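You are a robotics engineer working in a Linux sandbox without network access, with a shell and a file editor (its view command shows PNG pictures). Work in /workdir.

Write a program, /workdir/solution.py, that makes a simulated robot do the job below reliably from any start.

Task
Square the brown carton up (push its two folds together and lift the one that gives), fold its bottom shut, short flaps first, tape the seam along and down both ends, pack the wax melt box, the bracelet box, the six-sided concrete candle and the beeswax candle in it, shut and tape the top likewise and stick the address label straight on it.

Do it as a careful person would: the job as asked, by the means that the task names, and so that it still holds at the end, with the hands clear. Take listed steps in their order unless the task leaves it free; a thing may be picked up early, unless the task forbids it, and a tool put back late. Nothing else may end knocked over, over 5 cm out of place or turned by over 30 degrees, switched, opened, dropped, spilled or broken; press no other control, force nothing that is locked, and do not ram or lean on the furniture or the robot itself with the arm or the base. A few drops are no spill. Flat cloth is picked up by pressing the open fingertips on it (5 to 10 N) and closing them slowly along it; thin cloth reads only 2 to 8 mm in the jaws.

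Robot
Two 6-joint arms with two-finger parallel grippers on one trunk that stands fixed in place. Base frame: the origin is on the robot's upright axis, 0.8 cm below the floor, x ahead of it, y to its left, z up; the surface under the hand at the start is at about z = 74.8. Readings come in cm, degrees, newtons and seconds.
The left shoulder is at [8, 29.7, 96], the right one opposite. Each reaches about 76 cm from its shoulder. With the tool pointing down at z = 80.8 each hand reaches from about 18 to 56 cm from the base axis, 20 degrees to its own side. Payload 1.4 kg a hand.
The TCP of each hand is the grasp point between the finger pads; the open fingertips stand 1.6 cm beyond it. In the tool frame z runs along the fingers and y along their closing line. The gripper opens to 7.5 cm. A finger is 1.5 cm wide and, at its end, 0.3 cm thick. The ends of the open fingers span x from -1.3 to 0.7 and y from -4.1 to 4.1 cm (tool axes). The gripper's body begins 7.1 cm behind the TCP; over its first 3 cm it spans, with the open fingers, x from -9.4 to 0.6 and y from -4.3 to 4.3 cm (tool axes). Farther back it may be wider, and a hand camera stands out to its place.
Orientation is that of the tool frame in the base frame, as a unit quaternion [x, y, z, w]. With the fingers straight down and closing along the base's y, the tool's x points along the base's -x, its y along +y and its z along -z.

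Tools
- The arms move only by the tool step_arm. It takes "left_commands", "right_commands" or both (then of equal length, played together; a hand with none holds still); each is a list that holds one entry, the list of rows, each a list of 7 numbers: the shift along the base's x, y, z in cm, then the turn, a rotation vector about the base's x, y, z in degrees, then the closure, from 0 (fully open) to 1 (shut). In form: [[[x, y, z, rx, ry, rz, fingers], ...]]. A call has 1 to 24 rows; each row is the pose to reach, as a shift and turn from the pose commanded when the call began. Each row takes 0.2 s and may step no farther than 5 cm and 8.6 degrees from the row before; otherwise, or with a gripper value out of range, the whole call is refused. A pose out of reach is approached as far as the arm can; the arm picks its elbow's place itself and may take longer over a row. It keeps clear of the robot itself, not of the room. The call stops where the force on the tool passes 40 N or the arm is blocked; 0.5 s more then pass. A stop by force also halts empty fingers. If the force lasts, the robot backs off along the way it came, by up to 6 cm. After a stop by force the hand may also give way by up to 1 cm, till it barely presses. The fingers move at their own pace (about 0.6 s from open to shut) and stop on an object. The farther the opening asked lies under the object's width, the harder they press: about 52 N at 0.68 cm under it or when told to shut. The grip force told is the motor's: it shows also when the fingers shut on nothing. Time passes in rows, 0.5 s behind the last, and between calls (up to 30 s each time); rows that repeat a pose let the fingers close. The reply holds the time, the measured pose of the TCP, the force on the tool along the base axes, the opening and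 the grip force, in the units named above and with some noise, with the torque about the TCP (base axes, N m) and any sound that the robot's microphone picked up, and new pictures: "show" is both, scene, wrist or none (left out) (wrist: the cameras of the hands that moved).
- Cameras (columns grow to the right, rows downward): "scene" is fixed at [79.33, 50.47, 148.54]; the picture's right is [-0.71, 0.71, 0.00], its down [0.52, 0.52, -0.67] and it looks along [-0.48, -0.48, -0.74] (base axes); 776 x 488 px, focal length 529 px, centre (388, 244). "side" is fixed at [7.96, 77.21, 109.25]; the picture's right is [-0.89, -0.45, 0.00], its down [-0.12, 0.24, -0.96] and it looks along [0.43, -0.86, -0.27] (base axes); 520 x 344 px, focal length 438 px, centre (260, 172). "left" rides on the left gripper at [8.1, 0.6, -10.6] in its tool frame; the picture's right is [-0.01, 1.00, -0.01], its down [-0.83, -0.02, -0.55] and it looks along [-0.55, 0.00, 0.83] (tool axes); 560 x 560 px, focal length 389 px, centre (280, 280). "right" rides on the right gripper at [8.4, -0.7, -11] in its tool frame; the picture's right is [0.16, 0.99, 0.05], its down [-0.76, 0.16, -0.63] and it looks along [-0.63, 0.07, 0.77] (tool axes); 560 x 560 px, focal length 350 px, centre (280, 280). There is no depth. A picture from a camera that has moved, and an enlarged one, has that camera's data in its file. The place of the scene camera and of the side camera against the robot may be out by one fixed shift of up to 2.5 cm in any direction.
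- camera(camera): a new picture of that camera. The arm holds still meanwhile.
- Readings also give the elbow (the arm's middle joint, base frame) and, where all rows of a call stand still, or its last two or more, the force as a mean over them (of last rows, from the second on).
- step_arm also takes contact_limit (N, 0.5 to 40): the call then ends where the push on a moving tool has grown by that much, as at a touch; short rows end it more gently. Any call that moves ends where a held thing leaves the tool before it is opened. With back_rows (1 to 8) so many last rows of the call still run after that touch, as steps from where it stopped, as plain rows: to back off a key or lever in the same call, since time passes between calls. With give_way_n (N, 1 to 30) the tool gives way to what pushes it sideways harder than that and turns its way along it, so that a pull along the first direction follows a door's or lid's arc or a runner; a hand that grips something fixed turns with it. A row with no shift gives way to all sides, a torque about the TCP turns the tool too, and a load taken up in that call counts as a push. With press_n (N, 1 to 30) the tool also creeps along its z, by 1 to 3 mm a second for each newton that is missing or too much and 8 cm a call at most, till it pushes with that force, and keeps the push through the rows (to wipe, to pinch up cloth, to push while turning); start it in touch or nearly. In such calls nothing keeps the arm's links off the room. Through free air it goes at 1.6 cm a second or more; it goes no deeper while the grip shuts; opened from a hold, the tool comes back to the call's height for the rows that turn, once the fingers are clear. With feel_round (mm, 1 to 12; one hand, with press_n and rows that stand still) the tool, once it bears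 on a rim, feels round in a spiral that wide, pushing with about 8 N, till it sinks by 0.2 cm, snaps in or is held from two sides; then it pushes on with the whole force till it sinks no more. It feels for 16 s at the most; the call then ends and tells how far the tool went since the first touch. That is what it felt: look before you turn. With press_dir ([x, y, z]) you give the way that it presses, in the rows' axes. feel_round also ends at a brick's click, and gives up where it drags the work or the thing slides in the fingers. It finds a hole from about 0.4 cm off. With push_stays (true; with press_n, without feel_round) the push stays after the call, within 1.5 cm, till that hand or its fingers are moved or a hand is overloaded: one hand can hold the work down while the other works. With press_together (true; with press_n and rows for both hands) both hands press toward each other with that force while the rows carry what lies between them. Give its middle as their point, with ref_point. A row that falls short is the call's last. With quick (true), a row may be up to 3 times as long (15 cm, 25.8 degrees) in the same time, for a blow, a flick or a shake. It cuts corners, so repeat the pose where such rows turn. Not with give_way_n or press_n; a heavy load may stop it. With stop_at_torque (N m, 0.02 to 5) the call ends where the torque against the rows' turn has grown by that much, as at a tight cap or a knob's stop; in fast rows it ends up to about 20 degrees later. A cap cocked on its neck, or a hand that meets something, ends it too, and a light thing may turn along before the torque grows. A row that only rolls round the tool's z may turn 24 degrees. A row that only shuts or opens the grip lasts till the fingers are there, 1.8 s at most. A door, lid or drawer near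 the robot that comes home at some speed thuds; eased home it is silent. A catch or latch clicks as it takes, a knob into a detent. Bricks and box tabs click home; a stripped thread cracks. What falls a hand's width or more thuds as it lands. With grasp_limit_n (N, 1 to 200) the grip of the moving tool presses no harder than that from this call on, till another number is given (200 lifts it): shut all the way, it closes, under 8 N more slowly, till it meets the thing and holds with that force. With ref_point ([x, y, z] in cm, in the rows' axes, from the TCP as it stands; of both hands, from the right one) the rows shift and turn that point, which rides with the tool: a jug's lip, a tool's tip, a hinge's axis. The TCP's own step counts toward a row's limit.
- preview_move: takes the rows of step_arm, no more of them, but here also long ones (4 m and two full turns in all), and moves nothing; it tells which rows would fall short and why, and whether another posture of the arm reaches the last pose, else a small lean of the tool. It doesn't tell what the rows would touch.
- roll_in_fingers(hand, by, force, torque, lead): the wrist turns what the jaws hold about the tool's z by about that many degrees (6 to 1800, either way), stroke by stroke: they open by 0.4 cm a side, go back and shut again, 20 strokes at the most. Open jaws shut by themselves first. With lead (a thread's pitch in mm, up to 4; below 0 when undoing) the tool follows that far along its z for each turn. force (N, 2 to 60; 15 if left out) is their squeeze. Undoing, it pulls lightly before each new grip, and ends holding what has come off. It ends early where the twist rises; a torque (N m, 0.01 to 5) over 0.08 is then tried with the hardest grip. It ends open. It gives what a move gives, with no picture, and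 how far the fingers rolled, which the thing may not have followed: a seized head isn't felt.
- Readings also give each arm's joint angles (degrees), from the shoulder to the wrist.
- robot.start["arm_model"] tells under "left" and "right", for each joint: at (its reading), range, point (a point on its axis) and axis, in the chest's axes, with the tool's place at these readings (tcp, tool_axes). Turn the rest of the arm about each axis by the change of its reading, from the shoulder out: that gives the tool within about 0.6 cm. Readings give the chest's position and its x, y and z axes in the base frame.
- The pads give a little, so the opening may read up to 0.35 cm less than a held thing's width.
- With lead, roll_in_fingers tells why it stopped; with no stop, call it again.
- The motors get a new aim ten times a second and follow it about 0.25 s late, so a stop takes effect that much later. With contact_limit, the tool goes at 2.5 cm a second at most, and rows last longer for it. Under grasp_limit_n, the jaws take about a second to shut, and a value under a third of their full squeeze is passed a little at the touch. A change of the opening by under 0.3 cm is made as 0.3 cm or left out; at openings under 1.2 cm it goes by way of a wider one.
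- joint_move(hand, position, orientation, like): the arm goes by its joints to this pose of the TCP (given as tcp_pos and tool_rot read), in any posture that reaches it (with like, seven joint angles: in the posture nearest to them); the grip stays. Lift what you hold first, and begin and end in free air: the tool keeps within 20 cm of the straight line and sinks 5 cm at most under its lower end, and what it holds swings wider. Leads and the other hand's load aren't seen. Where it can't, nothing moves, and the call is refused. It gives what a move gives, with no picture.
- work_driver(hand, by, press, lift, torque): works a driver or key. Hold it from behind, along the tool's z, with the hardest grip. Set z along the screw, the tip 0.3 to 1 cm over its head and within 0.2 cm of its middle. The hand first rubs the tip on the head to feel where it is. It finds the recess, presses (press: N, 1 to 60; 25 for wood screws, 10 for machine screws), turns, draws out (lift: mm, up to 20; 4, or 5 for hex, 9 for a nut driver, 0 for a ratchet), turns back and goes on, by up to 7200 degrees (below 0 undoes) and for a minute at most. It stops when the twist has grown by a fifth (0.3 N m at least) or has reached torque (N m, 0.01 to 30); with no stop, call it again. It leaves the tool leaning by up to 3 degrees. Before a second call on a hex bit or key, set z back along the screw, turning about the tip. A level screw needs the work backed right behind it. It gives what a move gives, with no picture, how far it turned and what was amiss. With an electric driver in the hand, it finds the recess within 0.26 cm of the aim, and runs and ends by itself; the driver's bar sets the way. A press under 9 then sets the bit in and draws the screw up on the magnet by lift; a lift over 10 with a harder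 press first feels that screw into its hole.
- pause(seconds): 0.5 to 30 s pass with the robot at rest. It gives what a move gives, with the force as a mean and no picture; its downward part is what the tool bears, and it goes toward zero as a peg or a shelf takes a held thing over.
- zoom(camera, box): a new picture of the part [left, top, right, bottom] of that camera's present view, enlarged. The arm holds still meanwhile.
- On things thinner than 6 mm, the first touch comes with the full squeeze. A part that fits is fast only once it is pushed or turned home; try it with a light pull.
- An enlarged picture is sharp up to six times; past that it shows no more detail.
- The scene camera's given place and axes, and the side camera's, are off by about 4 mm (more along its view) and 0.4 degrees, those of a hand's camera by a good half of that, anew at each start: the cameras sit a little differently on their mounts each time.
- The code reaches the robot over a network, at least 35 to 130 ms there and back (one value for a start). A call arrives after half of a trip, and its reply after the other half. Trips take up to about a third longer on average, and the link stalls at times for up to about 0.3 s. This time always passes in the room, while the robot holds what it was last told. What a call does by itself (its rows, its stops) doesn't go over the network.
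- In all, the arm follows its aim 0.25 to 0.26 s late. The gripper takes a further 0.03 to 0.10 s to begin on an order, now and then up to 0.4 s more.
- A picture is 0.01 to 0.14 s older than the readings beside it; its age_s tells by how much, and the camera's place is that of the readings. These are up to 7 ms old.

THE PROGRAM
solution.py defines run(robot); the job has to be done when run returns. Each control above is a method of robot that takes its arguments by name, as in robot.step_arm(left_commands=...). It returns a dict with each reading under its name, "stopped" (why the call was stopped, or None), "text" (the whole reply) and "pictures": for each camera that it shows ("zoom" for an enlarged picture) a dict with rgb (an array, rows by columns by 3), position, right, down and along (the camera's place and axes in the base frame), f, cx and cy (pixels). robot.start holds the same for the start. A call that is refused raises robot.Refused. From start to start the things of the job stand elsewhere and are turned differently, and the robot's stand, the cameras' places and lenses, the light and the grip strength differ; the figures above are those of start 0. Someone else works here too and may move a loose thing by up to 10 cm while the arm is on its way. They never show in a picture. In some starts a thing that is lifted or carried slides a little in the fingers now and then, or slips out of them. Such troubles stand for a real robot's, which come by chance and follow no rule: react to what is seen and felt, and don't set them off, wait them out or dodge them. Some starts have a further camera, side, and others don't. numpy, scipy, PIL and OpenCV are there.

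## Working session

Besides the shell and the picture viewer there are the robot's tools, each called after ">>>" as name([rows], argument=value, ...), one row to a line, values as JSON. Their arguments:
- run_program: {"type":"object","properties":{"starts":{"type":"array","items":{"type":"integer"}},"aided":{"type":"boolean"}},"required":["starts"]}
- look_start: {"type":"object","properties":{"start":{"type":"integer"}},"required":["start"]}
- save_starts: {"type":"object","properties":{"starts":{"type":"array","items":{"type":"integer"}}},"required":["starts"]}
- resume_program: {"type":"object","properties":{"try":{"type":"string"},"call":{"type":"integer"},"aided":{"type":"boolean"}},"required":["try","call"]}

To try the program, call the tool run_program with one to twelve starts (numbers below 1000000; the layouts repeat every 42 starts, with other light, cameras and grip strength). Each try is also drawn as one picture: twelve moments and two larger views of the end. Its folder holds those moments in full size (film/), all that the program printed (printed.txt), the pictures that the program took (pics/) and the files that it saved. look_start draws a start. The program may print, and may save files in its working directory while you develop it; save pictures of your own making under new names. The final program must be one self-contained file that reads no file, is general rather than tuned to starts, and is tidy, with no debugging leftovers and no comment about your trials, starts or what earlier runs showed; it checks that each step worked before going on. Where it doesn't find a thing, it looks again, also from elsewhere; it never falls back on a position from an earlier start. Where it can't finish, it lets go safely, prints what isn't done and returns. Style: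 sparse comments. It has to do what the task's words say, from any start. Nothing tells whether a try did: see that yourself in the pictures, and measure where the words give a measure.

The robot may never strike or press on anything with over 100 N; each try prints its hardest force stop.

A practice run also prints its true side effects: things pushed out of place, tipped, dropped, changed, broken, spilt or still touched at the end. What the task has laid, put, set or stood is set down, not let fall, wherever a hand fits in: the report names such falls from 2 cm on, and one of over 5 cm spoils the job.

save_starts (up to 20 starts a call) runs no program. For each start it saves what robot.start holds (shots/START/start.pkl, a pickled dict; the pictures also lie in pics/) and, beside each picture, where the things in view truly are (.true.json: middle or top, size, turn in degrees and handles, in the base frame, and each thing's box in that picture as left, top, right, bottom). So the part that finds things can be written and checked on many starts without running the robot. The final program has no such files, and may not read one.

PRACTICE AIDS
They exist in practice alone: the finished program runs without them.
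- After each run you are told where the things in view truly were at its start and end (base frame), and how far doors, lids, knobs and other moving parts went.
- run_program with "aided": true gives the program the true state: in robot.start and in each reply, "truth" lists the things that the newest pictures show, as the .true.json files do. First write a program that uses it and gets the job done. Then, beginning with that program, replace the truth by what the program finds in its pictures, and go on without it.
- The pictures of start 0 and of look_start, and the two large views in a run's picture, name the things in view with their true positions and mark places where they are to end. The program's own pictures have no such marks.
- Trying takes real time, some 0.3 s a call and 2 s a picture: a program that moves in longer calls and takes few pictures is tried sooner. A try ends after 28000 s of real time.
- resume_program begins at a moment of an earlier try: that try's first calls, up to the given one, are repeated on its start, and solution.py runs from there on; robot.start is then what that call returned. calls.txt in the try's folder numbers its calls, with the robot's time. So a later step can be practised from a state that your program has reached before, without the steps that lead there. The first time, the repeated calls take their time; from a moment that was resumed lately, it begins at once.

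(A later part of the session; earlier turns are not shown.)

```bash
cd /workdir; cat src/e_survey.py src/f_goods.py
```

```text
# ---------------------------------------------------------------- finding things

TABLE_LEVEL = 74.5
SURE = .5
GOODS = (('wax melt box', box_parts, (8.62, 5.27, 2.64), 180),
         ('bracelet box', box_parts, (7.61, 5.58, 3.04), 180),
         ('concrete candle', hex_parts, (5.77, 5., 4.31), 60),
         ('beeswax candle', pillar_parts, (4.21, 4.21, 7.6), 15))


class Thing:
    """A model, its parameters as last seen, how far they may be off, and the turns to try in a search."""

    def __init__(self, name, model, x, spread, yaws):
        self.name, self.model, self.x, self.spread, self.yaws = name, model, vec(x), vec(spread), yaws
        self.held = self.grasp = None

    @property
    def shape(self):
        return self.model(self.x)

    @property
    def middle(self):
        points = corners(self.shape)
        return (points.min(0) + points.max(0)) / 2


class Good(Thing):
    """One of the things to pack. Like the gun, it is gripped across its y axis; discs cover it from above."""

    side, squeeze, weight, tilt, foot = 1, 14, 0., -5, 0.

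    def __init__(self, name, parts, size, period, place):
        super().__init__(name, partial(rigid, parts(*size)), (*place, 0, 0, 0, 1),
                         (1, 1, 0, 8 * (period > 15), 0, 0, .04), range(0, period, 15))
        self.nominal, self.period, self.packed, self.restaged = vec(size), period, None, False

    length = property(lambda self: self.nominal[0] * self.x[6])
    width = property(lambda self: self.nominal[1] * self.x[6])
    height = property(lambda self: self.nominal[2] * self.x[6])
    hold = property(lambda self: (.75 * self.height - .3) * Z)

    @property
    def discs(self):
        if self.period < 180:
            return vec([(0, 0, self.length / 2)])
        return vec([(end * self.length / 4, 0, .62 * self.width) for end in (-1, 1)])


class Gun(Thing):
    side, squeeze, weight, tilt, foot = -1, 200, 4., 43, 2.9
    period, width, height, hold = 360, 2., 5.7, vec(-5.1, -1.9, -1.2)
    discs = vec((-14, -1.9, 2), (-10, -1.9, 2.5), (-5, -1.9, 2.5), (3.7, .9, 5.4), (9, -3, 3), (13.5, -4, 2.5))

    def __init__(self, place):
        super().__init__('tape gun', partial(rigid, GUN_PARTS), (*place + self.foot * Z, 0, 0, 0, 1),
                         (1.5, 1.5, 0, 6, 0, 0, 0), range(-108, 109, 12))


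class Bench:
    """What stands where, as the cameras tell it."""

    def __init__(self, robot):
        self.rig = Rig(robot, self.obstacles)
        self.left, self.right = self.rig.arms
        self.level, self.things = TABLE_LEVEL, []
        self.fixed = [cuboid(14, 120, -90, 90, 60, TABLE_LEVEL + 11), cuboid(62, 120, -50, 50, 60, TABLE_LEVEL + 30)]

    def obstacles(self, *but):
        return self.fixed + self.screens(*but)

    def screens(self, *but):
        return [solid for thing in self.things if not thing.held and thing not in but for solid in thing.shape]

    def on_table(self, x, y):
        return vec(x, y, self.level)

    def survey(self):
        rig, views, overviews = self.rig, [], []
        for arm in rig.arms:
            rig.stand_by(rig.other(arm))
            postures = []
            for distance in (44, 38, 34, 32, 32, 32):
                views.append(rig.look(arm, self.on_table(45, 0), distance, 55, None, postures))
                postures.append(arm.q)
            for x, y in ((52, 24), (42, 48)):
                overviews.append(rig.look(arm, self.on_table(x, y * arm.side), 42, 65))
        rig.stand_by(self.right)
        views.append(rig.scene(self.on_table(47, 0), 26))
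        overviews += [rig.scene(self.on_table(47, y), radius) for y, radius in ((34, 28), (-36, 28), (0, 70))]
        self.find_carton(views)
        for view in overviews:
            view.put(view.locate())
        self.find_table([views[0], views[6], *overviews[1::2], overviews[-1]])
        self.gun = Gun(self.on_table(50, -35))
        self.feeder = Thing('label', feeder_shape, (50, -42, self.level + 7.5, 0), (1.5, 1.5, .2, 6), range(-96, 97, 12))
        self.goods = [Good(*good, self.on_table(48, 27)) for good in GOODS]
        self.find_all(self.right, [self.gun, self.feeder], (28, 28), [*overviews[2:4], overviews[5]], views)
        self.find_all(self.left, self.goods, (28, 35), [views[0], *overviews[:2], overviews[4]], views[1:])
        self.fixed, self.gun_home = furniture_shape(self.table), self.gun.x[:4].copy()

    def find_table(self, views):
        guesses = search(table_shape, (*self.on_table(26, 0), 0), vec(14, 28), range(-12, 13, 2), views, 2, 8)
        found = best_fit(table_shape, guesses, (3, 3, 0, 3), views, window=2)
        log('table', found.evidence, found.x)
        if found.evidence < .4:
            raise Failed('the table was not found')
        self.table = found.x

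    def inset(self, points):
        """How far the points lie inside the free part of the table."""
        local = (points - self.table[:3]) @ spin(self.table[3])
        return np.minimum(22.5 - abs(local[..., 0] - 22.5), TABLE_WIDTH / 2 - abs(local[..., 1]))

    def find_all(self, arm, things, reach, views, further=()):
        """Searches round the things' places, takes the surest first, and looks from elsewhere for the rest."""
        missing = list(things)
        for _ in range(4):
            found, screens = [], self.screens(*missing)
            for thing in missing:
                for x in search(thing.model, thing.x, vec(reach), thing.yaws, views, thing.spread[0], 7):
                    best = sorted([*views, *further], key=lambda view: -len(view.support(thing.model(x))))[:5]
                    found.append((fit(thing.model, x, thing.spread, best, thing.spread[0], screens), thing))
            for result, thing in sorted(found, key=lambda item: -item[0].evidence):
                if thing in missing and result.evidence > SURE and self.vacant(thing, result.x):
                    log(thing.name, round(result.evidence, 2), result.x, miss(thing, result.x))
                    thing.x = result.x
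                    missing.remove(thing)
                    self.things += [thing] * (thing not in self.things)
            if not missing:
                return
            spots = missing[0].x[:2] + vec(reach) * self.rig.random.uniform(-.6, .6, (4, 2))
            views, further = [self.rig.look(arm, self.on_table(*spot), 36) for spot in spots], views
        raise Failed(f'the {missing[0].name} was not found')

    def vacant(self, thing, x):
        return clearance(corners(thing.model(x)[:1]).mean(0)[None], 0, self.screens(thing, self.carton)) > .5

    def recognise(self, thing, views, reach=0):
        """Updates the thing's place if the views show it there or within reach."""
        guesses = [thing.x]
        if reach:
            guesses += search(thing.model, thing.x, reach, thing.yaws, views, thing.spread[0], 3)
        spread = thing.spread * (np.arange(len(thing.x)) < 5)
        found = best_fit(thing.model, guesses, spread, views, screens=self.screens(thing))
        log('see', thing.name, round(found.evidence, 2), found.x, miss(thing, found.x))
        if found.evidence < SURE - .05 or not self.vacant(thing, found.x):
            return False
        thing.x = found.x
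        return True

    def find(self, arm, thing, distance=28.):
        """Looks at the thing anew, since it may have been moved."""
        views = [self.rig.look(arm, thing.middle, distance)]
        if not self.recognise(thing, views, 13):
            self.find_all(arm, [thing], (21, 21), views + [self.rig.scene(thing.middle, 22)])
        return views

    def find_carton(self, views):
        """Finds the flat carton, which also serves as the pattern for calibrating arms and cameras."""
        def sight(view, guesses, window):
            return best_fit(lying_carton, guesses, (3, 3, 1, 5, 0), [view], window=window, slack=12)

        guess, best = vec(*self.on_table(45, 5), -90, FLAT), Fit(0, None, None)
        for view in views[::6] + views[1::3]:
            found = sight(view, search(lying_carton, guess, (21, 28), range(-88, 90, 8), [view], 2, 3), 2)
            best = max(best, found, key=lambda found: found.evidence)
            if best.evidence > .55:
                break
        x = best.x
        sightings = [sight(view, search(lying_carton, x, 7, (-6, 0, 6), [view], 1.5, 2), 1.5) for view in views]
        x = self.calibrate(x, views, sightings)
        reverse = x + vec(*SHORT * toward(x[3]), 180, 0)
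        if evidence(lying_carton(reverse), views) > evidence(lying_carton(x), views) + .02:
            x = reverse
        log('rev', evidence(lying_carton(reverse), views), evidence(lying_carton(x), views), vec([s.evidence for s in sightings]))
        x = self.calibrate(x, views, [sight(view, [x], .7) for view in views])
        self.level = x[2]
        self.carton = Thing('carton', lying_carton, x, (1.5, 1.5, 0, 5, 0), range(-30, 31, 6))
        self.things = [self.carton]

    def calibrate(self, guess, views, sightings):
        """Sets the errors of arms and cameras under which the sightings agree, and returns what they show."""
        rig = self.rig

        def marks(x, place):
            points = upright([vec([-10, -12, 0], [-10, 12, 0], [25, 12, 0], [25, -12, 0], [7, 0, 15])], x)[0]
            return (points - place[0]) @ place[1]

        def residuals(state):
            rig.left.error, rig.right.error = state[:36].reshape(2, -1) * ARM_ERROR
            rig.scene_error = state[36:42] * SCENE_ERROR
            x[:4] = guess[:4] + 10 * state[42:]
            misses = vec([(marks(x, view.locate()) - points).ravel() for view, points in seen]) / .35
            size = dot(misses, misses)[:, None] / 40 + 1e-9
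            return np.r_[state, (misses * np.sqrt(np.log1p(size) / size)).ravel()]

        seen = [(view, marks(found.x, found.places[0])) for view, found in zip(views, sightings) if found.evidence > .3]
        if len(seen) < 9:
            raise Failed('the carton was not found')
        x = guess.copy()
        r = residuals(least_squares(residuals, np.zeros(46), ftol=1e-3).x)
        log('calibrated', x, len(seen), norm(r[:42]), norm(r[46:].reshape(-1, 15), axis=1).round(1))
        for view in views:
            view.put(view.locate())
        return x


# ---------------------------------------------------------------- handling

PAD = vec(-.3, 0, 1)
Aim = namedtuple('Aim', 'point R grip force by', defaults=(None, ZERO, TIP))


def closure(opening):
    return float(np.clip(1 - opening / 7.5, 0, 1))


def seen_from_base(site, aim):
    """An aim that is given at a site (x, y, z and yaw), or at many sites."""
    S = spin(site[..., 3])
    return aim._replace(point=site[..., :3] + dot(S, aim.point[..., None, :]), R=S @ aim.R, force=S @ aim.force)


def postures(arm, sites, aims):
    aims = [seen_from_base(sites, aim) for aim in aims]
    return np.stack([arm.joints(aim.point, aim.R, aim.by) for aim in aims], -2)


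def above(aim, height, back=0.):
    return aim._replace(point=aim.point + height * Z - back * aim.R[..., 2], force=ZERO)


def grasp_on(item, tilt, roll, cant=0., along=0.):
    cant, along = (vec(value)[..., None] * toward(roll) for value in (cant, along))
    return Aim(item.hold + along, turn(cant) @ leaning(tilt, roll, roll), by=PAD)


def dots(shape):
    """Points round the solids' ends."""
    return np.vstack([np.linspace(solid, np.roll(solid, 1, 1), 5).reshape(-1, 3) for solid in shape])


class Handler(Bench):
    """Picks things up and sets them down."""

    def go(self, arm, site, aim, pace=1.):
        self.rig.travel(arm, arm.to(*seen_from_base(site, aim)), pace)

    def play(self, site, paths, speed=1., **options):
        self.rig.move({arm: [arm.to(*seen_from_base(site, aim)) for aim in aims] for arm, aims in paths.items()},
                      speed, **options)

    def settle(self, arm, site, aim, tolerance=.2):
        """Makes up for the arm's lag, and returns the site as it then has to be ordered."""
        wanted, site = seen_from_base(site, aim).point, site[:4].copy()
        for _ in range(3):
            lag = wanted - arm.point(aim.by)
            if norm(lag) < tolerance:
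                break
            site[:3] += .8 * np.clip(lag, -1, 1)
            self.play(site, {arm: [aim]})
        return site

    def take(self, arm, thing, widths, force, weight=0.):
        opened = arm.order.grip
        self.rig.grip(arm, 1, force)
        if not widths[0] < arm.width < widths[1]:
            self.rig.grip(arm, opened)
            raise Failed(f'the {thing.name} is not in the fingers')
        arm.carry(thing.shape, weight)
        thing.held = arm

    def release(self, thing, site, opening):
        arm, thing.held = thing.held, None
        thing.x[:4] = site[:4]
        arm.let_go()
        self.rig.grip(arm, closure(opening))

    def arm_for(self, item):
        return self.left if item.side > 0 else self.right

    def pick(self, item, plan):
        """Lifts the item by the grasp that the plan returns first."""
        arm, planned = self.arm_for(item), None
        for _ in range(8):
            views = self.find(arm, item)
            hidden = planned is not None and norm(item.x[:2] - planned[:2]) < .7
            chosen, planned = plan(), item.x
            if chosen is None:
                planned = None
                continue
            grasp = chosen[0]
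            self.go(arm, item.x, above(grasp, 5.5)._replace(grip=closure(max(item.width + 2, 5))))
            views.append(self.rig.view(arm))
            if hidden or self.recognise(item, views[-1:]) and norm(item.x[:2] - planned[:2]) < 1:
                self.recognise(item, views)
                self.play(item.x, {arm: [above(grasp, 3.5), grasp]}, contact_limit=22)
                self.take(arm, item, item.width + vec(-.7, .6), item.squeeze, item.weight)
                item.grasp = grasp
                self.play(item.x, {arm: [above(grasp, 6)]}, 1.5)
                return chosen
        raise Failed(f'the {item.name} could not be picked up')

    def in_hand(self, item, grasp):
        """The grasp as the hand's camera shows it, since things slide in the fingers."""
        arm = item.held
        views = [self.rig.view(arm)] + ([self.rig.scene(arm.point(), 20)] if item is self.gun else [])
        R = arm.pose()[1] @ grasp.R.T
        origin = arm.point(PAD) - R @ grasp.point
        sliding = frame(Z, grasp.R[:, 1])

        def model(x):
            return placed(item.model(np.r_[np.zeros(6), item.x[6]]), *(R @ part for part in slid(x)))

        def slid(x):
            S = turn(sliding @ x[3:])
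            return origin @ R + sliding @ x[:3] + grasp.point - S @ grasp.point, S

        guesses = [vec(0, 0, 0, 0, pitch, 0) for pitch in (0, -12, 12)]
        found = best_fit(model, guesses, (.6, .15, .6, 1, 5, 1), views, window=.7, slack=.3)
        log('inhand', item.name, round(found.evidence, 2), found.x.round(1), miss(item, np.r_[R @ slid(found.x)[0], 0, 0, 0, item.x[6]]))
        if found.evidence < .4:
            return grasp
        shift, S = slid(found.x)
        return grasp._replace(point=(grasp.point + origin @ R - shift) @ S, R=S.T @ grasp.R)

    def put(self, item, site, grasp):
        arm = item.held
        self.go(arm, site, above(grasp, 5), .7)
        grasp = self.in_hand(item, grasp)
        self.play(site, {arm: [above(grasp, .1)]})
        self.release(item, site, max(item.width + 2, 5))
        self.play(site, {arm: [above(grasp, 5.5)]}, 2)

    def room_for(self, item, sites, zone):
        """The gap between the item, at each of the sites, and those points of the zone that are low enough."""
        low = zone[zone[:, 2] < self.level + item.height + 1, :2]
        centres = seen_from_base(sites[..., None, :], Aim(item.discs, np.eye(3))).point[..., :2]
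        return (KDTree(low).query(centres)[0] - item.discs[:, 2]).min(-1)

    def awkward(self, item, sites):
        """How hard it is to take the item from the sites in the grasp that the work with it needs."""
        roll = np.arange(0, 360, max(item.period, 60))
        flaws = lack(margin(postures(self.arm_for(item), sites, [grasp_on(item, item.tilt, r) for r in roll])), 15)
        return np.minimum(flaws.min(-1), 3 + 9 * (item is self.gun)) + np.minimum(flaws, 3).mean(-1) / 5

    def card_behind(self, item):
        """The instruction card's room, cut back as far as the item shows it to be free."""
        ahead = toward(self.table[3])
        return placed(self.fixed[1:], max(0, ((corners(item.shape) - self.table[:3]) @ ahead).max() - 41) * ahead, np.eye(3))

    def plan_shift(self, item, zone):
        """A grasp, the grasp as it sets the item down, and a handy site outside the zone."""
        arm, others = self.arm_for(item), self.screens(item, self.carton)
        sites = np.stack(grid(range(22, 68, 2), item.side * np.arange(10, 70, 2), [self.level + item.foot], range(0, 360, 15)), -1)
        centres = seen_from_base(sites[:, None], Aim(item.discs, np.eye(3))).point
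        price = (2 * lack(self.room_for(item, sites, zone), 3)
                 + 2 * lack(self.room_for(item, sites, dots(others) * (X + Y)), 5)
                 + 4 * lack((self.inset(centres) - item.discs[:, 2]).min(1), 2) + self.awkward(item, sites) / 2)
        handy = np.argsort(price + self.rig.random.uniform(0, .8, len(price)))[:400]
        roll, tilt, cant = grid(range(0, 360, item.period), range(-15, 56, 5), (-10, 0, 10) if item.period == 180 else [0])
        up = grasp_on(item, tilt, roll, cant)
        q = postures(arm, item.x, [up, above(up, 6)])
        cost = ((tilt - item.tilt) / 50) ** 2 + abs(cant) / 10
        easy = np.argsort(cost + lack(margin(q).min(1), 10) + lack(self.rig.gap(arm, q, 7, others).min(1), 1))[:12]
        k, g = (values.astype(int) for values in grid(handy, easy))
        down = grasp_on(item, tilt[g], roll[g])
        q = np.concatenate([q[g], postures(arm, sites[k], [down, above(down, 5.5)])], 1)
        cost = cost[g] + price[k] + norm(q[:, 0] - q[:, 2], axis=1) / 300
        best, flaw = self.rig.choose({arm: q}, cost, 1, opening=7, shape=others + self.card_behind(item))
        k, g = k[best], g[best]
        log('shift', item.name, sites[k], 'flaw %.1f price %.1f' % (flaw, price[k]), margin(q[best]).round(), tilt[g], cant[g])
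        if flaw > 2.5 and item is not self.gun:
            return self.coax(item)
        return grasp_on(item, tilt[g], roll[g], cant[g]), grasp_on(item, tilt[g], roll[g]), sites[k]

    def shift(self, item, zone):
        _, down, site = self.pick(item, lambda: self.plan_shift(item, zone))
        self.put(item, site, down)

    def coax(self, good):
        """Draws a good that can't be gripped where it lies nearer with a fingertip."""
        arm, length, width = self.left, good.length, good.width
        way, offset, tilt, direction, roll = grid(range(0, 360, min(good.period, 90)), (-.25, 0, .25), range(0, 61, 10),
                                                  range(-60, 61, 20), range(-90, 91, 30))
        outward = heading(good.x[:3] - shoulder(1)) - good.x[3]
        ends = (way % 180 == 0) & (good.period > 60)
        if good.period <= 60:
            way = way + 90
        side = toward(way + 90) * (offset * np.where(ends, width, length))[:, None]
        touch = toward(way) * np.where(ends, length, width)[:, None] / 2 + side + 1.3 * Z
        R = leaning(tilt, outward + direction, outward + direction + roll)
        aims = [Aim(touch + toward(way) * out + up * Z, R, 1) for out, up in ((3.2, 4), (3.2, 0), (-2.5, 0), (-1.5, 5))]
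        turning = (good.period > 60) * ~ends * offset * np.sign(sin(2 * outward))
        cost = 4 * (1 - cos(way - outward)) + (tilt / 60) ** 2 + (roll / 90) ** 2 + abs(offset) - 4 * turning
        best, flaw = self.rig.choose({arm: postures(arm, good.x, aims)}, cost, 1, opening=0,
                                     shape=self.screens(good, self.carton) + self.fixed[:1] + self.card_behind(good))
        log('coax', flaw, way[best], offset[best], tilt[best], direction[best], roll[best], outward)
        if flaw > 3:
            raise Failed(f'the {good.name} is out of reach')
        aims = [Aim(aim.point[best], R[best], 1) for aim in aims]
        self.go(arm, good.x, aims[0])
        self.play(good.x, {arm: aims[1:]}, .7)
```

```bash
cd /workdir; cat src/h_tape.py src/i_pack.py; cat dev/h.py dev/vlib.py
```

```text
# ---------------------------------------------------------------- taping and turning over

END = LONG / 2 + BOARD + ROLLER_RADIUS
# Roller along the seam and above the top, the gun's pitch, push outward and downward, the gun's yaw.
TAPE_START = ((END + 2.5, 3, 37), (END + 2.5, -1.2, 45, 0, 0, -8), (END + 1.5, -3.1, 53, 0, 0, -9))
TAPE_FAR_END = ((END + .3, -3.3, 56, -7, 0, -9), (END + .3, -1.5, 56, -7, 0, -9))
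TAPE_FAR_EDGE = ((END, .1, 52, -7, -1, -6), (END - .4, .9, 49, -6, 0, -3), (END - 1.8, 1.2, 46, -4.5, 3))
TAPE_TOP = tuple((x, ROLLER_RADIUS - .3, pitch, -pull, 6) for x, pitch, pull in (
    (8.6, 45, 3.5), (8.6, 45, 1), (5.5, 44, 4.5), (2, 43, 4.5), (-2, 40, 4.5), (-5.5, 35, 4.5), (-9, 31, 4.5), (-9, 31, 1)))
TAPE_NEAR_EDGE = ((-10.3, .9, 30, -3, 4), (-END, .6, 30, -2, 1), (-END - .1, -.4, 30))
TAPE_NEAR_END = ((-END + .3, -.8, 30, 6, 1), (-END + .3, -2.6, 29, 7.5, 2), (-END + .3, -4.5, 28, 7.5, 3))
TAPE_CUT = ((-END + .6, -4.5, 40, 7.5, 2), (-END + .8, -4.5, 50, 7, 2), (-END + .4, -4.5, 58, 6, 3))
TAPE_OFF = ((-15.5, -5, 52),)


def roll_tape(grasp, top, stages):
    """Aims for the gun's roller on the lengthwise carton."""
    def aim(x, z, pitch, outward=0, down=0, yaw=0):
        G = spin(yaw) @ turn(pitch * Y) @ turn(90 * X)
        return Aim(vec(x, 0, top + z), G @ grasp.R, None, vec(outward, 0, -down), PAD + (ROLLER - grasp.point) @ grasp.R)

    return [aim(*stage) for stage in stages]


class Taper(Folder):
    def taping_site(self, rim):
        sites = self.sites(np.arange(42, 54), np.arange(-7, 4), range(18, 40, 3))
        counter = span_short_flaps(rim, 0, 1.5, 0) if rim < TALL + 2 else back_wall(rim, 2.5)
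        stages = TAPE_START + TAPE_NEAR_EDGE + TAPE_NEAR_END + TAPE_OFF
        aims = {self.left: [push_left_flap(rim, -2, .5), counter, push_left_flap(rim, 5.6, 0, 0, 25)],
                self.right: [pinch_right_flap(rim), push_right_flap(rim, .4, 4.8), hold_right_flap(rim, -4, 1),
                             *roll_tape(grasp_on(self.gun, self.gun.tilt, 0), rim, stages)]}
        cost = norm((sites - vec(47, -2, self.level, 28)) / vec(10, 10, 1, 20), axis=1)
        return self.choose_site(sites, cost, .85 * FOOTPRINT, aims, [self.gun])

    def tape(self):
        """Up the far end, along the seam and down the near end, while the left hand holds the carton."""
        rig, gun, left, right = self.rig, self.gun, self.left, self.right
        grasp, = self.pick(gun, lambda: [grasp_on(gun, gun.tilt, 0)])
        site, rim = self.carton.x, rim_height(self.carton.x)
        hold, track = partial(push_left_flap, rim + .1), site[:4].copy()

        def roll(stages, face=ZERO, speed=.6):
            """Keeps to the seam, and takes the face that the roller presses on to be where it is felt."""
            rig.heard = ''
            for aim in roll_tape(grasp, rim + BOARD, stages):
                self.play(track, {right: [aim]}, speed, swing=3)
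                S = spin(site[3])
                off = (right.point(aim.by) - site[:3]) @ S - aim.point
                shift = (track - site[:4])[:3] @ S * (1 - face) + .8 * off * face - .6 * off * Y
                track[:3] = site[:3] + S @ np.clip(shift, -1.2, 1.2)
                log('roller', *roller_state(self, grasp), shift.round(1))
            return rig.heard

        self.go(right, site, roll_tape(grasp, rim + BOARD, TAPE_START)[0], .7)
        grasp = self.in_hand(gun, grasp)
        roll(TAPE_START, speed=1)
        self.play(self.seat, {left: [hold(-2.4, -.5, 18, ahead=2, roll=28)]})
        sounds = [roll(TAPE_FAR_END, X)]
        roll(TAPE_FAR_EDGE)
        roll(TAPE_TOP[:2], Z)
        self.play(self.seat, {left: [hold(-2.4, .6, 2, roll=28), hold(-1, 1.5, roll=28)]}, 1.5)
        self.play(site, {left: [hold(5.6, 1.5, 0, 60, -1), hold(5.6, 0, 12, 60, -1)]}, 1.5)
        sounds.append(roll(TAPE_TOP[2:], Z))
        self.play(site, {left: [hold(5.6, 1.5, 0, 60, -1), hold(5.6, 1.5, 0, 25, 0), hold(5.6, -.3, 15, 25, 0)]})
        roll(TAPE_NEAR_EDGE)
        sounds.append(roll(TAPE_NEAR_END, X).partition('snap')[0])
        roll(TAPE_CUT)
        roll(TAPE_OFF, speed=1.5)
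        self.play(site, {left: [hold(5.6, 2, 0, 25, 0), hold(13, 6, 0, 25, 0)]}, 2)
        self.put(gun, gun.x[:4], grasp)
        log('sounds', sounds)
        if not all('rip' in heard and 'snap' not in heard for heard in sounds):
            raise Failed('the tape did not run off in one piece')
        self.check_tape()

    def check_tape(self):
        carton, self.taped = self.carton, True
        carton.x[LEFT_FLAP:FAR_FLAP + 1] = 90
        views = self.watch(*self.rig.arms)
        top = rim_height(carton.x) + BOARD
        strip = partial(upright, [cuboid(-LONG / 2 - BOARD, LONG / 2 + BOARD, -2.4, 2.4, top, top + .01)])
        found = fit(strip, carton.x[:4], (1, 1, 0, 3), views)
        log('strip', found.evidence, (found.x[:3] - carton.x[:3]) @ spin(carton.x[3]), found.x[3] - carton.x[3])
        if found.evidence < .35 or norm(found.x[:3] - carton.x[:3]) > 1.8:
            raise Failed('the tape does not cover the seam')

    def side_grip(self, arm, stages):
        """Closed fingertips against a long wall, turned so that the arm gets through all the stages."""
        azimuth, dip, roll = grid(range(-32, 33, 8), (8, 14, 20), range(0, 360, 12))
        z = toward(azimuth - 90 * arm.side) * cos(dip)[:, None] - np.outer(sin(dip), Z)
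        R = frame(z, Z) @ spin(roll)

        def aims(R):
            return [seen_from_base(site, Aim(vec(x, arm.side * (SHORT / 2 + .4 + out), height), R, 1, -arm.side * push * Y))
                    for site, x, height, out, push in stages]

        best, flaw = self.rig.choose({arm: postures(arm, np.zeros(4), aims(R))}, (azimuth ** 2 + dip ** 2) / 500, 2,
                                     opening=0, shape=self.obstacles(self.carton), alone=True)
        log('side', flaw, azimuth[best], dip[best], roll[best], margin(postures(arm, np.zeros(4), aims(R[best]))).round())
        return aims(R[best])

    def turn_over(self):
        """Lifts the carton between two fingertips near its open end, so that it swings over."""
        carton, arms = self.carton, self.rig.arms
        now = carton.x[:4]
        goal = vec(43, 0, self.level, 10)
        goal[0] += max(0, 1.5 - self.inset(upright([FOOTPRINT], goal)[0]).min())
        stages = [(now, -2.5, 9.5, 3.5, 0), (now, -2.5, 8.4, 1.5, 0), (now, -2.5, 8.4, 0, 0), (now, -2.5, 8.4, 0, 7)]
        stages += [(goal, x, height, 0, 7) for x, height in
                   ((-2.5, 8.6), (-2.5, 19), (-7, 18.5), (-3, 16.5), (1, 14.5), (2, 12), (2.5, 9.3))]
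        stages += [(goal, 2.5, 9.3, 0, 0), (goal, 2.5, 10, 3.5, 0)]
        paths = {arm: self.side_grip(arm, stages) for arm in arms}
        for arm in arms:
            self.go(arm, np.zeros(4), paths[arm][0])
        for first, last, speed in ((1, 4, .5), (4, 5, .8), (5, 6, .8), (6, 9, .8), (9, 11, .8), (11, 13, .8)):
            self.play(np.zeros(4), {arm: path[first:last] for arm, path in paths.items()}, speed, rest=3)
        carton.x, self.taped = np.r_[goal, 90, 0, 0, 0, 0, 90], False
        self.watch(*arms)


# ---------------------------------------------------------------- packing and labelling

FLOOR = 2 * BOARD
SPREAD_FLAP = ((12, 0, 5.5), (0, 0, 5.5), (-20, 2, 5.5), (-45, 4, 5.3), (-70, 5, 5), (-95, 6, 4.5), (-110, 7, 4.3))
LABEL_SPOT = vec(-1.5, -2, 0)


def canted(good, grasp, rotvec):
    """The grasp as it sets the good down on one edge, which keeps the wrist off the long flaps."""
    S = turn(rotvec)
    return grasp._replace(point=dot(S, grasp.point[..., None, :]) + good.width / 2 * sin(norm(rotvec, axis=-1))[..., None] * Z,
                          R=S @ grasp.R)


def pinch_label(azimuth, dip, flip):
    """Level jaws on the free end of the label, at the corner that they come from."""
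    z = toward(azimuth) * cos(dip)[..., None] - np.multiply.outer(sin(dip), Z)
    point = -5.6 * X - np.multiply.outer(np.clip(azimuth / 13, -2.6, 2.6), Y)
    return Aim(point, frame(z, np.multiply.outer(flip, Z)), by=ZERO)


def lay_label(azimuth, flip, top, height):
    """The label's far end comes to the carton first, and both its sides are level."""
    level = pinch_label(azimuth, 0 * azimuth, flip)
    return level._replace(point=level.point + LABEL_SPOT + np.multiply.outer(top + height, Z),
                          R=turn(np.multiply.outer(6.5 * height, Y)) @ level.R)


def press_label(top, R, x, z, down=0.):
    return Aim(LABEL_SPOT + vec(x, 0, top + z), R, 1, -down * Z)


class Packer(Taper):
    def packing_site(self):
        sites = self.sites(range(36, 52), range(-4, 13), range(40, 86, 5))
        aims = {arm: [push_short_flap(arm.side, TALL, *stage) for stage in ((-110, 0, 4.3, -1), (-85, 0, 9.5), (100, 0, 4.3))]
                for arm in self.rig.arms}
        aims[self.right] += [pinch_right_flap(TALL), above(pinch_right_flap(TALL), 5)]
        aims[self.left] += [Aim(vec(5 * end, 0, z), leaning(-12, 90 + 90 * end, 90 + 90 * end)) for end in (-1, 1) for z in (2, 19)]
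        cost = norm((sites - vec(44, 2, self.level, 45)) / vec(10, 10, 1, 30), axis=1)
        return self.choose_site(sites, cost, FOOTPRINT, aims)

    def open_top(self):
        """Bends the short flaps outward, which leaves room for the hand."""
        carton, arms = self.carton, self.rig.arms
        self.carry(self.packing_site())

        def both(*stages):
            return {arm: [push_short_flap(arm.side, TALL, *stage, -1) for stage in stages] for arm in arms}

        for _ in range(3):
            for arm, (aim,) in both((9, 0, 10)).items():
                self.go(arm, carton.x, aim)
            self.play(carton.x, both(*SPREAD_FLAP), .7)
            self.rig.wait(6)
            self.play(carton.x, both((-80, 0, 4.5), (-40, 0, 6), (-20, 0, 10)), 1.5)
            carton.x[[NEAR_FLAP, FAR_FLAP]] = -60
            self.watch(*arms)
            if carton.x[[NEAR_FLAP, FAR_FLAP]].max() < -45:
                return
        raise Failed('the top flaps do not stay open')

    def slot(self, good):
        """The boxes go on each other at the far end, the concrete candle to the near end, the tall one between."""
        lower, upper, concrete, _ = self.goods
        furthest = LONG / 2 - .7 - good.length / 2
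        if good is lower:
            return vec(furthest, 0, FLOOR)
        if good is upper:
            return vec(min(furthest, lower.packed[0] + .3), lower.packed[1], FLOOR + lower.height)
        if good is concrete:
            return vec(-furthest, -.5, FLOOR)
        spots = np.stack(grid(np.arange(-5, 1, .2), [1.4], [FLOOR]), -1)
        gaps = [box.packed[0] - box.length / 2 - spots[:, 0] for box in (lower, upper)]
        return spots[np.min(gaps + [norm(spots - concrete.packed[:3], axis=1) - concrete.length / 2], 0).argmax()]

    def in_carton(self, slot):
        site = self.carton.x
        return np.concatenate([site[:3] + slot[..., :3] @ spin(site[3]).T, site[3] + slot[..., 3:]], -1)

    def plan_packing(self, good):
        """A grasp, the grasp once the good is lifted, the cant to set it down with, and its slot."""
        arm, box = self.left, good.period == 180
        tilts, alongs = grid(range(-25, 16, 5), np.linspace(0, .33, 4) * good.length if box else [0])
        rolls, cants = grid(range(0, 360, good.period), (0, -10, 10) if box else [0])
        up = grasp_on(good, *np.broadcast_arrays(tilts[:, None], rolls, cants, alongs[:, None]))
        q = postures(arm, good.x, [up, above(up, 6)])
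        picks = lack(margin(q).min(-1), 10) + lack(self.rig.gap(arm, q, 7, self.screens(good)).min(-1), 1) + abs(cants) / 20
        g, way, x, y, lean = grid(range(len(tilts)), np.add.outer((0, 180), [0] if box else (0, -10, 10)), (0, -.3),
                                  (0, -.5, .5, -1, 1), (0, -6, 6, -11, 11) if good.height < good.length else [0])
        g = g.astype(int)
        k, ideal = picks.argmin(1)[g], self.slot(good)
        slots = np.c_[ideal + np.c_[x * np.sign(ideal[0]), y, 0 * x], way - rolls[k]]
        leans = lean[:, None] * toward(rolls[k])
        down = canted(good, grasp_on(good, tilts[g], rolls[k], 0, alongs[g]), leans)
        q = postures(arm, self.in_carton(slots), [above(down, height) for height in (0, 4, 8, 12)])
        cost = picks.min(1)[g] + abs(x) + abs(y) / 4 + alongs[g] / 10 + abs(tilts[g]) / 100 + abs(lean) / 25
        best, flaw = self.rig.choose({arm: q}, cost, 1.3, opening=good.width + .6, shape=self.screens(good), alone=True)
        g, k = g[best], k[best]
        log('pack', good.name, slots[best], 'flaw %.1f pick %.1f' % (flaw, picks[g, k]), margin(q[best]).round(), self.rig.gap(arm, q[best], good.width + .6, self.screens(good), True), tilts[g], alongs[g], cants[k], lean[best])
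        if picks[g, k] + flaw > 3 and not good.restaged:
            good.restaged = True
            return self.shift(good, np.vstack([self.work_zone(), dots(self.carton.shape) * (X + Y)]))
        return (*(grasp_on(good, tilts[g], rolls[k], cant, alongs[g]) for cant in (cants[k], 0)), leans[best], slots[best])

    def follow_carton(self):
        for good in self.goods:
            if good.packed is not None:
                good.x[:4] = self.in_carton(good.packed)

    def pack_one(self, good):
        carton, arm = self.carton, self.left
        _, grasp, lean, slot = self.pick(good, lambda: self.plan_packing(good))
        for _ in range(3):
            before = carton.x
            self.go(arm, self.in_carton(slot), above(grasp, 12.5 - slot[2]), .7)
            self.watch()
            if norm((carton.x - before)[:2]) < 1:
                break
        grasp = canted(good, self.in_hand(good, grasp), lean)
        found = fit(standing_carton, carton.x, STANDING_SPREAD, [self.rig.view(arm)], .8, slack=.3)
        log('refine', found.evidence, found.x - carton.x, miss(carton, found.x))
        if found.evidence > .35:
            carton.x = found.x
        self.follow_carton()
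        site, hover = self.in_carton(slot), above(grasp, 11.5 - slot[2])
        self.play(site, {arm: [hover]})
        track = self.settle(arm, site, hover)
        self.play(track, {arm: [above(grasp, .25)]}, contact_limit=22)
        self.release(good, site, good.width + 1)
        good.packed = slot
        self.play(track, {arm: [hover]}, 1.5)
        if not self.recognise(good, [self.rig.view(arm), self.rig.look(arm, good.middle, 30, 75)], 3):
            raise Failed(f'the {good.name} is not where it was set down')
        good.packed = np.r_[(good.x[:3] - carton.x[:3]) @ spin(carton.x[3]), good.x[3] - carton.x[3]]
        log('packed', good.packed, slot)

    def pack(self):
        self.rig.stand_by(self.right)
        for good in self.goods:
            if good.packed is None:
                self.pack_one(good)
        self.things = [thing for thing in self.things if thing not in self.goods]

    def fold_top_short_flaps(self):
        self.watch(*self.rig.arms)
        if not any(self.bend_short_flaps(angle, 8) > 48 for angle in (100, 106, 110)):
            raise Failed('the short flaps do not stay folded')

    def plan_label(self, top):
        """The grasp on the label, and the aim that lays it."""
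        arm, carton = self.right, self.carton
        azimuth, dip, flip, height = grid(range(-50, 61, 5), (8, 12, 16, 22), (1, -1), (1.6, 2.2, 2.8, 3.4))
        grasp, lay = pinch_label(azimuth, dip, flip), lay_label(azimuth, flip, top, height)
        q = np.concatenate([postures(arm, self.feeder.x, [grasp, above(grasp, 0, 4), above(grasp, 8, 3)]),
                            postures(arm, carton.x, [lay, above(lay, 0, 7), above(lay, 6)])], 1)
        gaps = self.rig.gap(arm, q, 1.2, carton.shape, True)
        cost = (abs(azimuth - 25) / 60 + abs(dip - 12) / 12 + abs(height - 2) / 2
                + lack(gaps[:, :3].min(1), 1.5) + lack(gaps[:, 3:].min(1), .7))
        best, flaw = self.rig.choose({arm: q}, cost, 1.5, opening=2, shape=self.obstacles(self.feeder, carton), alone=True)
        log('label', flaw, azimuth[best], dip[best], flip[best], height[best], margin(q[best]).round(), gaps[best])
        return [aim._replace(point=aim.point[best], R=aim.R[best]) for aim in (grasp, lay)]

    def plan_pressing(self, top):
        """How the left fingers get at the label while the right ones hold it."""
        tilt, azimuth, roll = grid(range(20, 66, 5), range(-140, -19, 10), range(-60, 61, 20))
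        R = leaning(tilt, azimuth, azimuth + roll)
        q = postures(self.left, self.carton.x, [press_label(top, R, x, z) for x, z in ((3, 5), (0, 2), (0, 0))])
        best, flaw = self.rig.choose({self.left: q}, abs(tilt - 35) / 80 + abs(roll) / 120, 1.5, opening=0,
                                     shape=self.obstacles(self.carton))
        log('press', flaw, tilt[best], azimuth[best], roll[best], margin(q[best]).round())
        return partial(press_label, top, R[best])

    def label(self):
        rig, feeder, left, right = self.rig, self.feeder, self.left, self.right
        self.find(right, feeder)
        top = rim_height(self.carton.x) + BOARD
        grasp, lay = self.plan_label(top)
        self.go(right, feeder.x, above(grasp, 0, 4)._replace(grip=closure(2)))
        track = self.settle(right, feeder.x, above(grasp, 0, 4))
        self.play(track, {right: [grasp]})
        rig.grip(right, 1, 20)
        self.play(track, {right: [above(grasp, 2, 1)]}, .5)
        self.play(track, {right: [above(grasp, 8, 3)]})
        right.carry(upright([cuboid(-4, 5.7, -3.8, 3.8, 4, 8)], feeder.x))
        self.watch(left)
        rig.stand_by(left)
        site = self.carton.x
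        self.go(right, site, above(lay, 6), .6)
        track = self.settle(right, site, above(lay, 6))
        self.play(track, {right: [lay]}, .6)
        right.let_go()
        press = self.plan_pressing(top)
        self.go(left, site, press(3, 5))
        self.play(site, {left: [press(3, 0), press(3, 0, 8), press(3, 2), press(0, 2)]}, .7)
        self.play(site, {left: [press(0, 0), press(0, 0, 12)], right: [lay._replace(grip=.85)] * 2}, .7)
        self.play(site, {right: [above(lay, -.6, 4), above(lay, 0, 7)]}, .6)
        self.play(site, {left: [press(0, 2), press(-4, 2), press(-4, 0), press(-4, 0, 10), press(-4, 5)]}, .7)
        rig.stand_by(right)
        views = self.watch(left)
        rig.stand_by(left)
        spot = self.in_carton(np.r_[LABEL_SPOT + top * Z, 0])
        found = best_fit(label_shape, search(label_shape, spot, 4, (-8, 0, 8), views), (1, 1, 0, 5), views)
        log('stuck', found.evidence, (found.x[:3] - self.carton.x[:3]) @ spin(spot[3]), found.x[3] - spot[3])


# ================================================================ dev harness
import pickle, time, traceback, glob, os, sys
np.set_printoptions(precision=2, suppress=True, linewidth=220)
cv2.setNumThreads(1)
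DEV = dict(n=0, truth={}, seen={}, t=0.)
def log(*a):
    with open('log.txt', 'a') as f: print(f"{DEV['n']} {DEV['t']:.0f}s", *a, file=f)
def flaps():
    T = DEV['truth']; o = ''
    g = lambda n: '%.0f' % T['brown carton ' + n]['now'] if DEV['seen'].get('brown carton ' + n) == DEV['n'] else '-'
    if DEV['seen'].get('brown carton') == DEV['n']: c = T['brown carton']; o = f"C{c['centre']} y{c['yaw']:.0f} t{c['tilt']} "
    return o + 'w' + '/'.join(g(s + ' wall') for s in ('left', 'back')) + ''.join(' ' + k[0].upper() + ','.join(g(f'{s} {k} flap') for s in ('left', 'right', 'front', 'back')) for k in ('bottom', 'top'))
def miss(thing, x):
    n = {'concrete candle': 'six-sided concrete candle', 'tape gun': 'red tape gun', 'label': 'address label', 'carton': 'brown carton'}.get(thing.name, thing.name)
    t = DEV['truth'].get(n)
    if not t: return ''
    old = '' if DEV['seen'][n] == DEV['n'] else '(old)'
    c = vec(t['centre']); mine = corners(thing.model(x)[:1]).mean(0) if hasattr(thing, 'nominal') else x[:3]
    if thing.name == 'carton': mine = min((thing.model(x)[k].mean((0, 1)) for k in (0, 6)), key=lambda m: norm(m - c))
    return f"ERR{old}{(mine - c).round(1)} {wrap(x[3] - t['yaw'], 30 if 'candle' in n else 90):.0f}" + (f" k{x[6] * thing.nominal[2] / t['size'][2]:.2f}" if hasattr(thing, 'nominal') else '')
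def roller_state(j, grasp):
    if not DEV['truth']: return ()
    x = j.carton.x; S = spin(x[3]); o = x[:3] + (rim_height(x) + BOARD) * Z; G = j.right.pose()[1] @ grasp.R.T
    g = DEV['truth']['red tape gun']; hv = vec(g['handles'][0]) - g['centre']; p = 191 - np.degrees(np.arctan2(hv[2], -np.hypot(*hv[:2])))
    true = g['centre'] + spin(g['yaw']) @ turn(p * Y) @ turn(90 * X) @ ROLLER
    c = DEV['truth']['brown carton']; yaw = x[3] + wrap(c['yaw'] - x[3], 180); T = spin(yaw); w = vec(c['centre'])
    oc = w - np.sign((w - x[:3]) @ S[:, 1]) * 7.675 * T[:, 1] + (TALL / 2 + BOARD) * Z
    return ((j.right.point(PAD + (ROLLER - grasp.point) @ grasp.R) - o) @ S).round(1), round(-np.degrees(np.arcsin(G[2, 0]))), 'true', ((true - oc) @ T).round(1), round(p), round(g['yaw'] - yaw), g['tilt'], 'f', push_estimate(j.right, PAD + (ROLLER - grasp.point) @ grasp.R, x[3])
def push_estimate(arm, by, yaw):
    nudged = arm.q + np.degrees(1e-4) * np.eye(6); J = (arm.point(by, nudged) - arm.point(by)) * 1e4
    tq = (inverse(arm.side, *arm.order[:2]) - arm.q) * JOINT_STIFFNESS
    if arm.weight: m = arm.load.mean(0); tq -= (arm.point(m, nudged) - arm.point(m))[:, 2] * 1e4 * arm.weight
    w = 1 / vec(150, 150, 150, 15, 15, 15)
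    return (np.linalg.lstsq(J * w[:, None], tq * w, rcond=None)[0] @ spin(yaw)).round().astype(int)
class Recorder:
    def __init__(s, robot): s.r, s.start, s.Refused = robot, robot.start, robot.Refused
    def __getattr__(s, tool):
        def call(**k):
            r = getattr(s.r, tool)(**k); DEV['n'] += 1; DEV['t'] = r.get('time_s', DEV['t'])
            for t in r.get('truth', []): DEV['truth'][t['name']] = t; DEV['seen'][t['name']] = DEV['n']
            slim = {**r, 'pictures': {c: {a: b for a, b in p.items() if a != 'rgb'} for c, p in r.get('pictures', {}).items()}}
            with open('rec.pkl', 'ab') as f: pickle.dump((DEV['n'], tool, k, slim), f)
            return r
        return call
_move = Rig.move
def logged_move(self, paths, *a, **k):
    fr = [f for f in traceback.extract_stack() if f.name not in ('logged_move', 'travel', 'grip', 'go', 'play')]
    where = f'{fr[-1].name}:{fr[-1].lineno}'; h = len(self.heard)
    try: _move(self, paths, *a, **k)
    except Failed as e: where += f' !!STOP {e}'; raise
    finally:
        (c1, r1), (c2, r2) = (arm.balls() for arm in self.arms); gap = (cdist(c1, c2) - r2 - r1[:, None]).min()
        log(' ', where, *[f"{arm.hand[0].upper()}{arm.point().round(1)} F{arm.force.round().astype(int)} w{arm.width:.2f} m{min(margin(inverse(arm.side, *o[:2])) for o in paths[arm]):.0f}" for arm in paths], f'gap{gap:.1f}' if gap < 3 else '', flaps(), self.heard[h:])
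Rig.move = logged_move
class Saver(pickle.Pickler):
    def persistent_id(s, o):
        if isinstance(o, Recorder): return 'robot'
        if callable(o) and globals().get(getattr(o, '__name__', '')) is o: return o.__name__
def load_job(file, robot):
    class Loader(pickle.Unpickler):
        def persistent_load(s, n): return robot if n == 'robot' else globals()[n]
    job, dev = Loader(open(file, 'rb')).load(); DEV.update(dev); return job
def run(robot):
    robot = Recorder(robot); first = 0; t0 = robot.start['time_s']
    if t0 > 1:
        for file in sorted(glob.glob('/workdir/runs/*/ck_*.pkl'), key=os.path.getmtime, reverse=True):
            _, k, n, t, x = os.path.basename(file)[:-4].split('_')
            if abs(float(t) - t0) < .3 and abs(float(x) - robot.start['left_tcp_pos'][0]) < .3: break
        else: raise SystemExit('no checkpoint at %s' % t0)
        job, first = load_job(file, robot), int(k)
    else: job = Job(robot); pickle.dump(robot.start, open('start.pkl', 'wb'))
    for k, step in list(enumerate(Job.STEPS))[first:LAST + 1]:
        log('==', k, step)
        try: job.do(step) if hasattr(job, 'do') else getattr(job, step)()
        except Exception as e:
            log(traceback.format_exc()); print('FAILED', k, step, repr(e)[:200]); break
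        job.rig.wait(.5)
        Saver(open(f"ck_{k + 1}_{DEV['n']}_{DEV['t']:.2f}_{job.left.told[0][0]:.2f}.pkl", 'wb')).dump((job, DEV))
    import resource
    print('cpu %.0f s, %.0f MB' % (time.process_time(), resource.getrusage(0).ru_maxrss / 1e3))
import pickle,sys,glob,time,os,json
sys.path.insert(0,'/workdir')
from tools_m import montage
for f in sorted(glob.glob('/workdir/src/[a-z]_*.py'))+['/workdir/dev/h.py']: exec(compile(open(f).read(),f,'exec'))
Rig.move=_move
def log(*a): print(DEV['n'],*a)
def bright(rgb):
    g=np.log(0.5)/np.log(np.clip(rgb.mean()/255,.1,.5)); return (255*(rgb[...,::-1]/255.)**g).astype(np.uint8)
def draw(v,shapes,tag='',screens=()):
    im=bright(v.rgb); im[~v.free]=im[~v.free]*[1,.6,.6]
    for shape in shapes:
        i,j,t=v.samples(shape,screens,5); V=corners(shape)
        for u in v.project(V[i]+t*(V[j]-V[i])): cv2.circle(im,tuple(int(a) for a in np.clip(u*8,-1e5,1e5)),7,(0,255,0),-1,cv2.LINE_AA,3)
    cv2.putText(im,tag,(5,25),0,.8,(0,255,255),2); return im
def crop(v,shape,size=380,pad=12,tag=''):
    u=v.project(corners(shape)); c=(u.min(0)+u.max(0))/2; r=(u.max(0)-u.min(0)).max()/2+pad; k=size/2/r
    im=cv2.warpAffine(bright(v.rgb),np.array([[k,0,size/2-k*c[0]],[0,k,size/2-k*c[1]]]),(size,size),flags=cv2.INTER_CUBIC)
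    i,j,t=v.samples(shape,(),7/k); V=corners(shape)
    for u in (v.project(V[i]+t*(V[j]-V[i]))-c)*k+size/2: cv2.circle(im,tuple(int(a) for a in np.clip(u*8,-1e5,1e5)),8,(0,255,0),-1,cv2.LINE_AA,3)
    cv2.putText(im,tag,(3,16),0,.5,(0,255,255),1); return im
def true_flat(T):
    C=T['brown carton']; c=vec(C['centre']); return vec(c[0],c[1],c[2]-.18,C['yaw'],2.1)
def records(d):
    L=[]
    with open(d+'/rec.pkl','rb') as g:
        while 1:
            try: L.append(pickle.load(g))
            except EOFError: return L
import functools
@functools.cache
def pic_files(d):
    F=sorted((f for f in glob.glob(d+'/pics/*.png') if '/000_' not in f),key=lambda f:int(os.path.basename(f).split('_')[0]))
    N=[x[0] for x in records(d) if x[1] in('camera','zoom')]; assert len(F)>=len(N),(len(F),len(N)); return dict(zip(N,F[len(F)-len(N):]))
class Fake:
    """Kinematic stand-in; with a run folder it replays that run's pictures and the readings before them."""
    Refused=KeyError
    def __init__(s,start=None,d=None,after=0):
        s.d=d; s.start=start or (pickle.load(open(d+'/start.pkl','rb')) if not after else None); s.L=[x for x in records(d) if x[0]>after] if d else None; s.rig=None; s.truth={}
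    def state(s):
        r={'stopped':None,'heard':'rip'}
        if s.L is not None:
            for n,tool,k,x in s.L:
                if tool in('camera','zoom'): break
                r.update({a:b for a,b in x.items() if a.startswith(('left_','right_'))})
        return r
    def step_arm(s,**k):
        r=s.state()
        for a in s.rig.arms:
            if a.hand+'_commands' in k:
                rows=vec(k[a.hand+'_commands'][0]); assert np.isfinite(rows).all() and len(rows)<=24
                if s.L is None:
                    r.update({a.hand+'_tcp_pos':a.order.p+rows[-1,:3],a.hand+'_tool_rot':Rotation.from_matrix(turn(rows[-1,3:6])@a.order.R).as_quat(),a.hand+'_grip_width':7.5*(1-rows[-1,6]),a.hand+'_contact_force':ZERO})
        DEV['t']+=.2*len(rows)+.6; return r
    def pause(s,**k): return s.state()
    joint_move=pause
    def picture(s,name):
        if s.L is None: return {'pictures':{name:s.start['pictures']['scene' if name=='zoom' else name]}}
        r=s.state()
        while s.L[0][1] not in('camera','zoom'): s.L.pop(0)
        n,tool,k,x=s.L.pop(0); DEV['n']=n
        for t in x.get('truth',[]): DEV['truth'][t['name']]=t; DEV['seen'][t['name']]=n
        return {**r,'pictures':{name:{**x['pictures'][name],'rgb':cv2.imread(pic_files(s.d)[n])[...,::-1].copy()}}}
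    def camera(s,camera): return s.picture(camera)
    def zoom(s,**k): return s.picture('zoom')
def fake_job(**k):
    f=Fake(**k); j=Job(f); f.rig=j.rig; return j
def job_at(d,step):
    file=glob.glob(f'{d}/ck_{step}_*')[0]; f=Fake(d=d,after=int(os.path.basename(file).split('_')[2])); j=load_job(file,f); f.rig=j.rig; return j
def views_at(d,step,calls):
    """The job as of a checkpoint, and the views of the given picture calls."""
    j=job_at(d,step); V=[]; R=records(d)
    for c in calls:
        for n,tool,k,x in R:
            if n<c:
                for a in j.rig.arms:
                    if a.hand+'_tcp_pos' in x: a.read(x)
        j.rig.robot.L=[x for x in R if x[0]>=c]; n,tool,k,x=j.rig.robot.L[0]
        V.append(j.rig.scene(vec(45,0,80),20) if tool=='zoom' else j.rig.view(getattr(j,k['camera'])))
    return j,V
```

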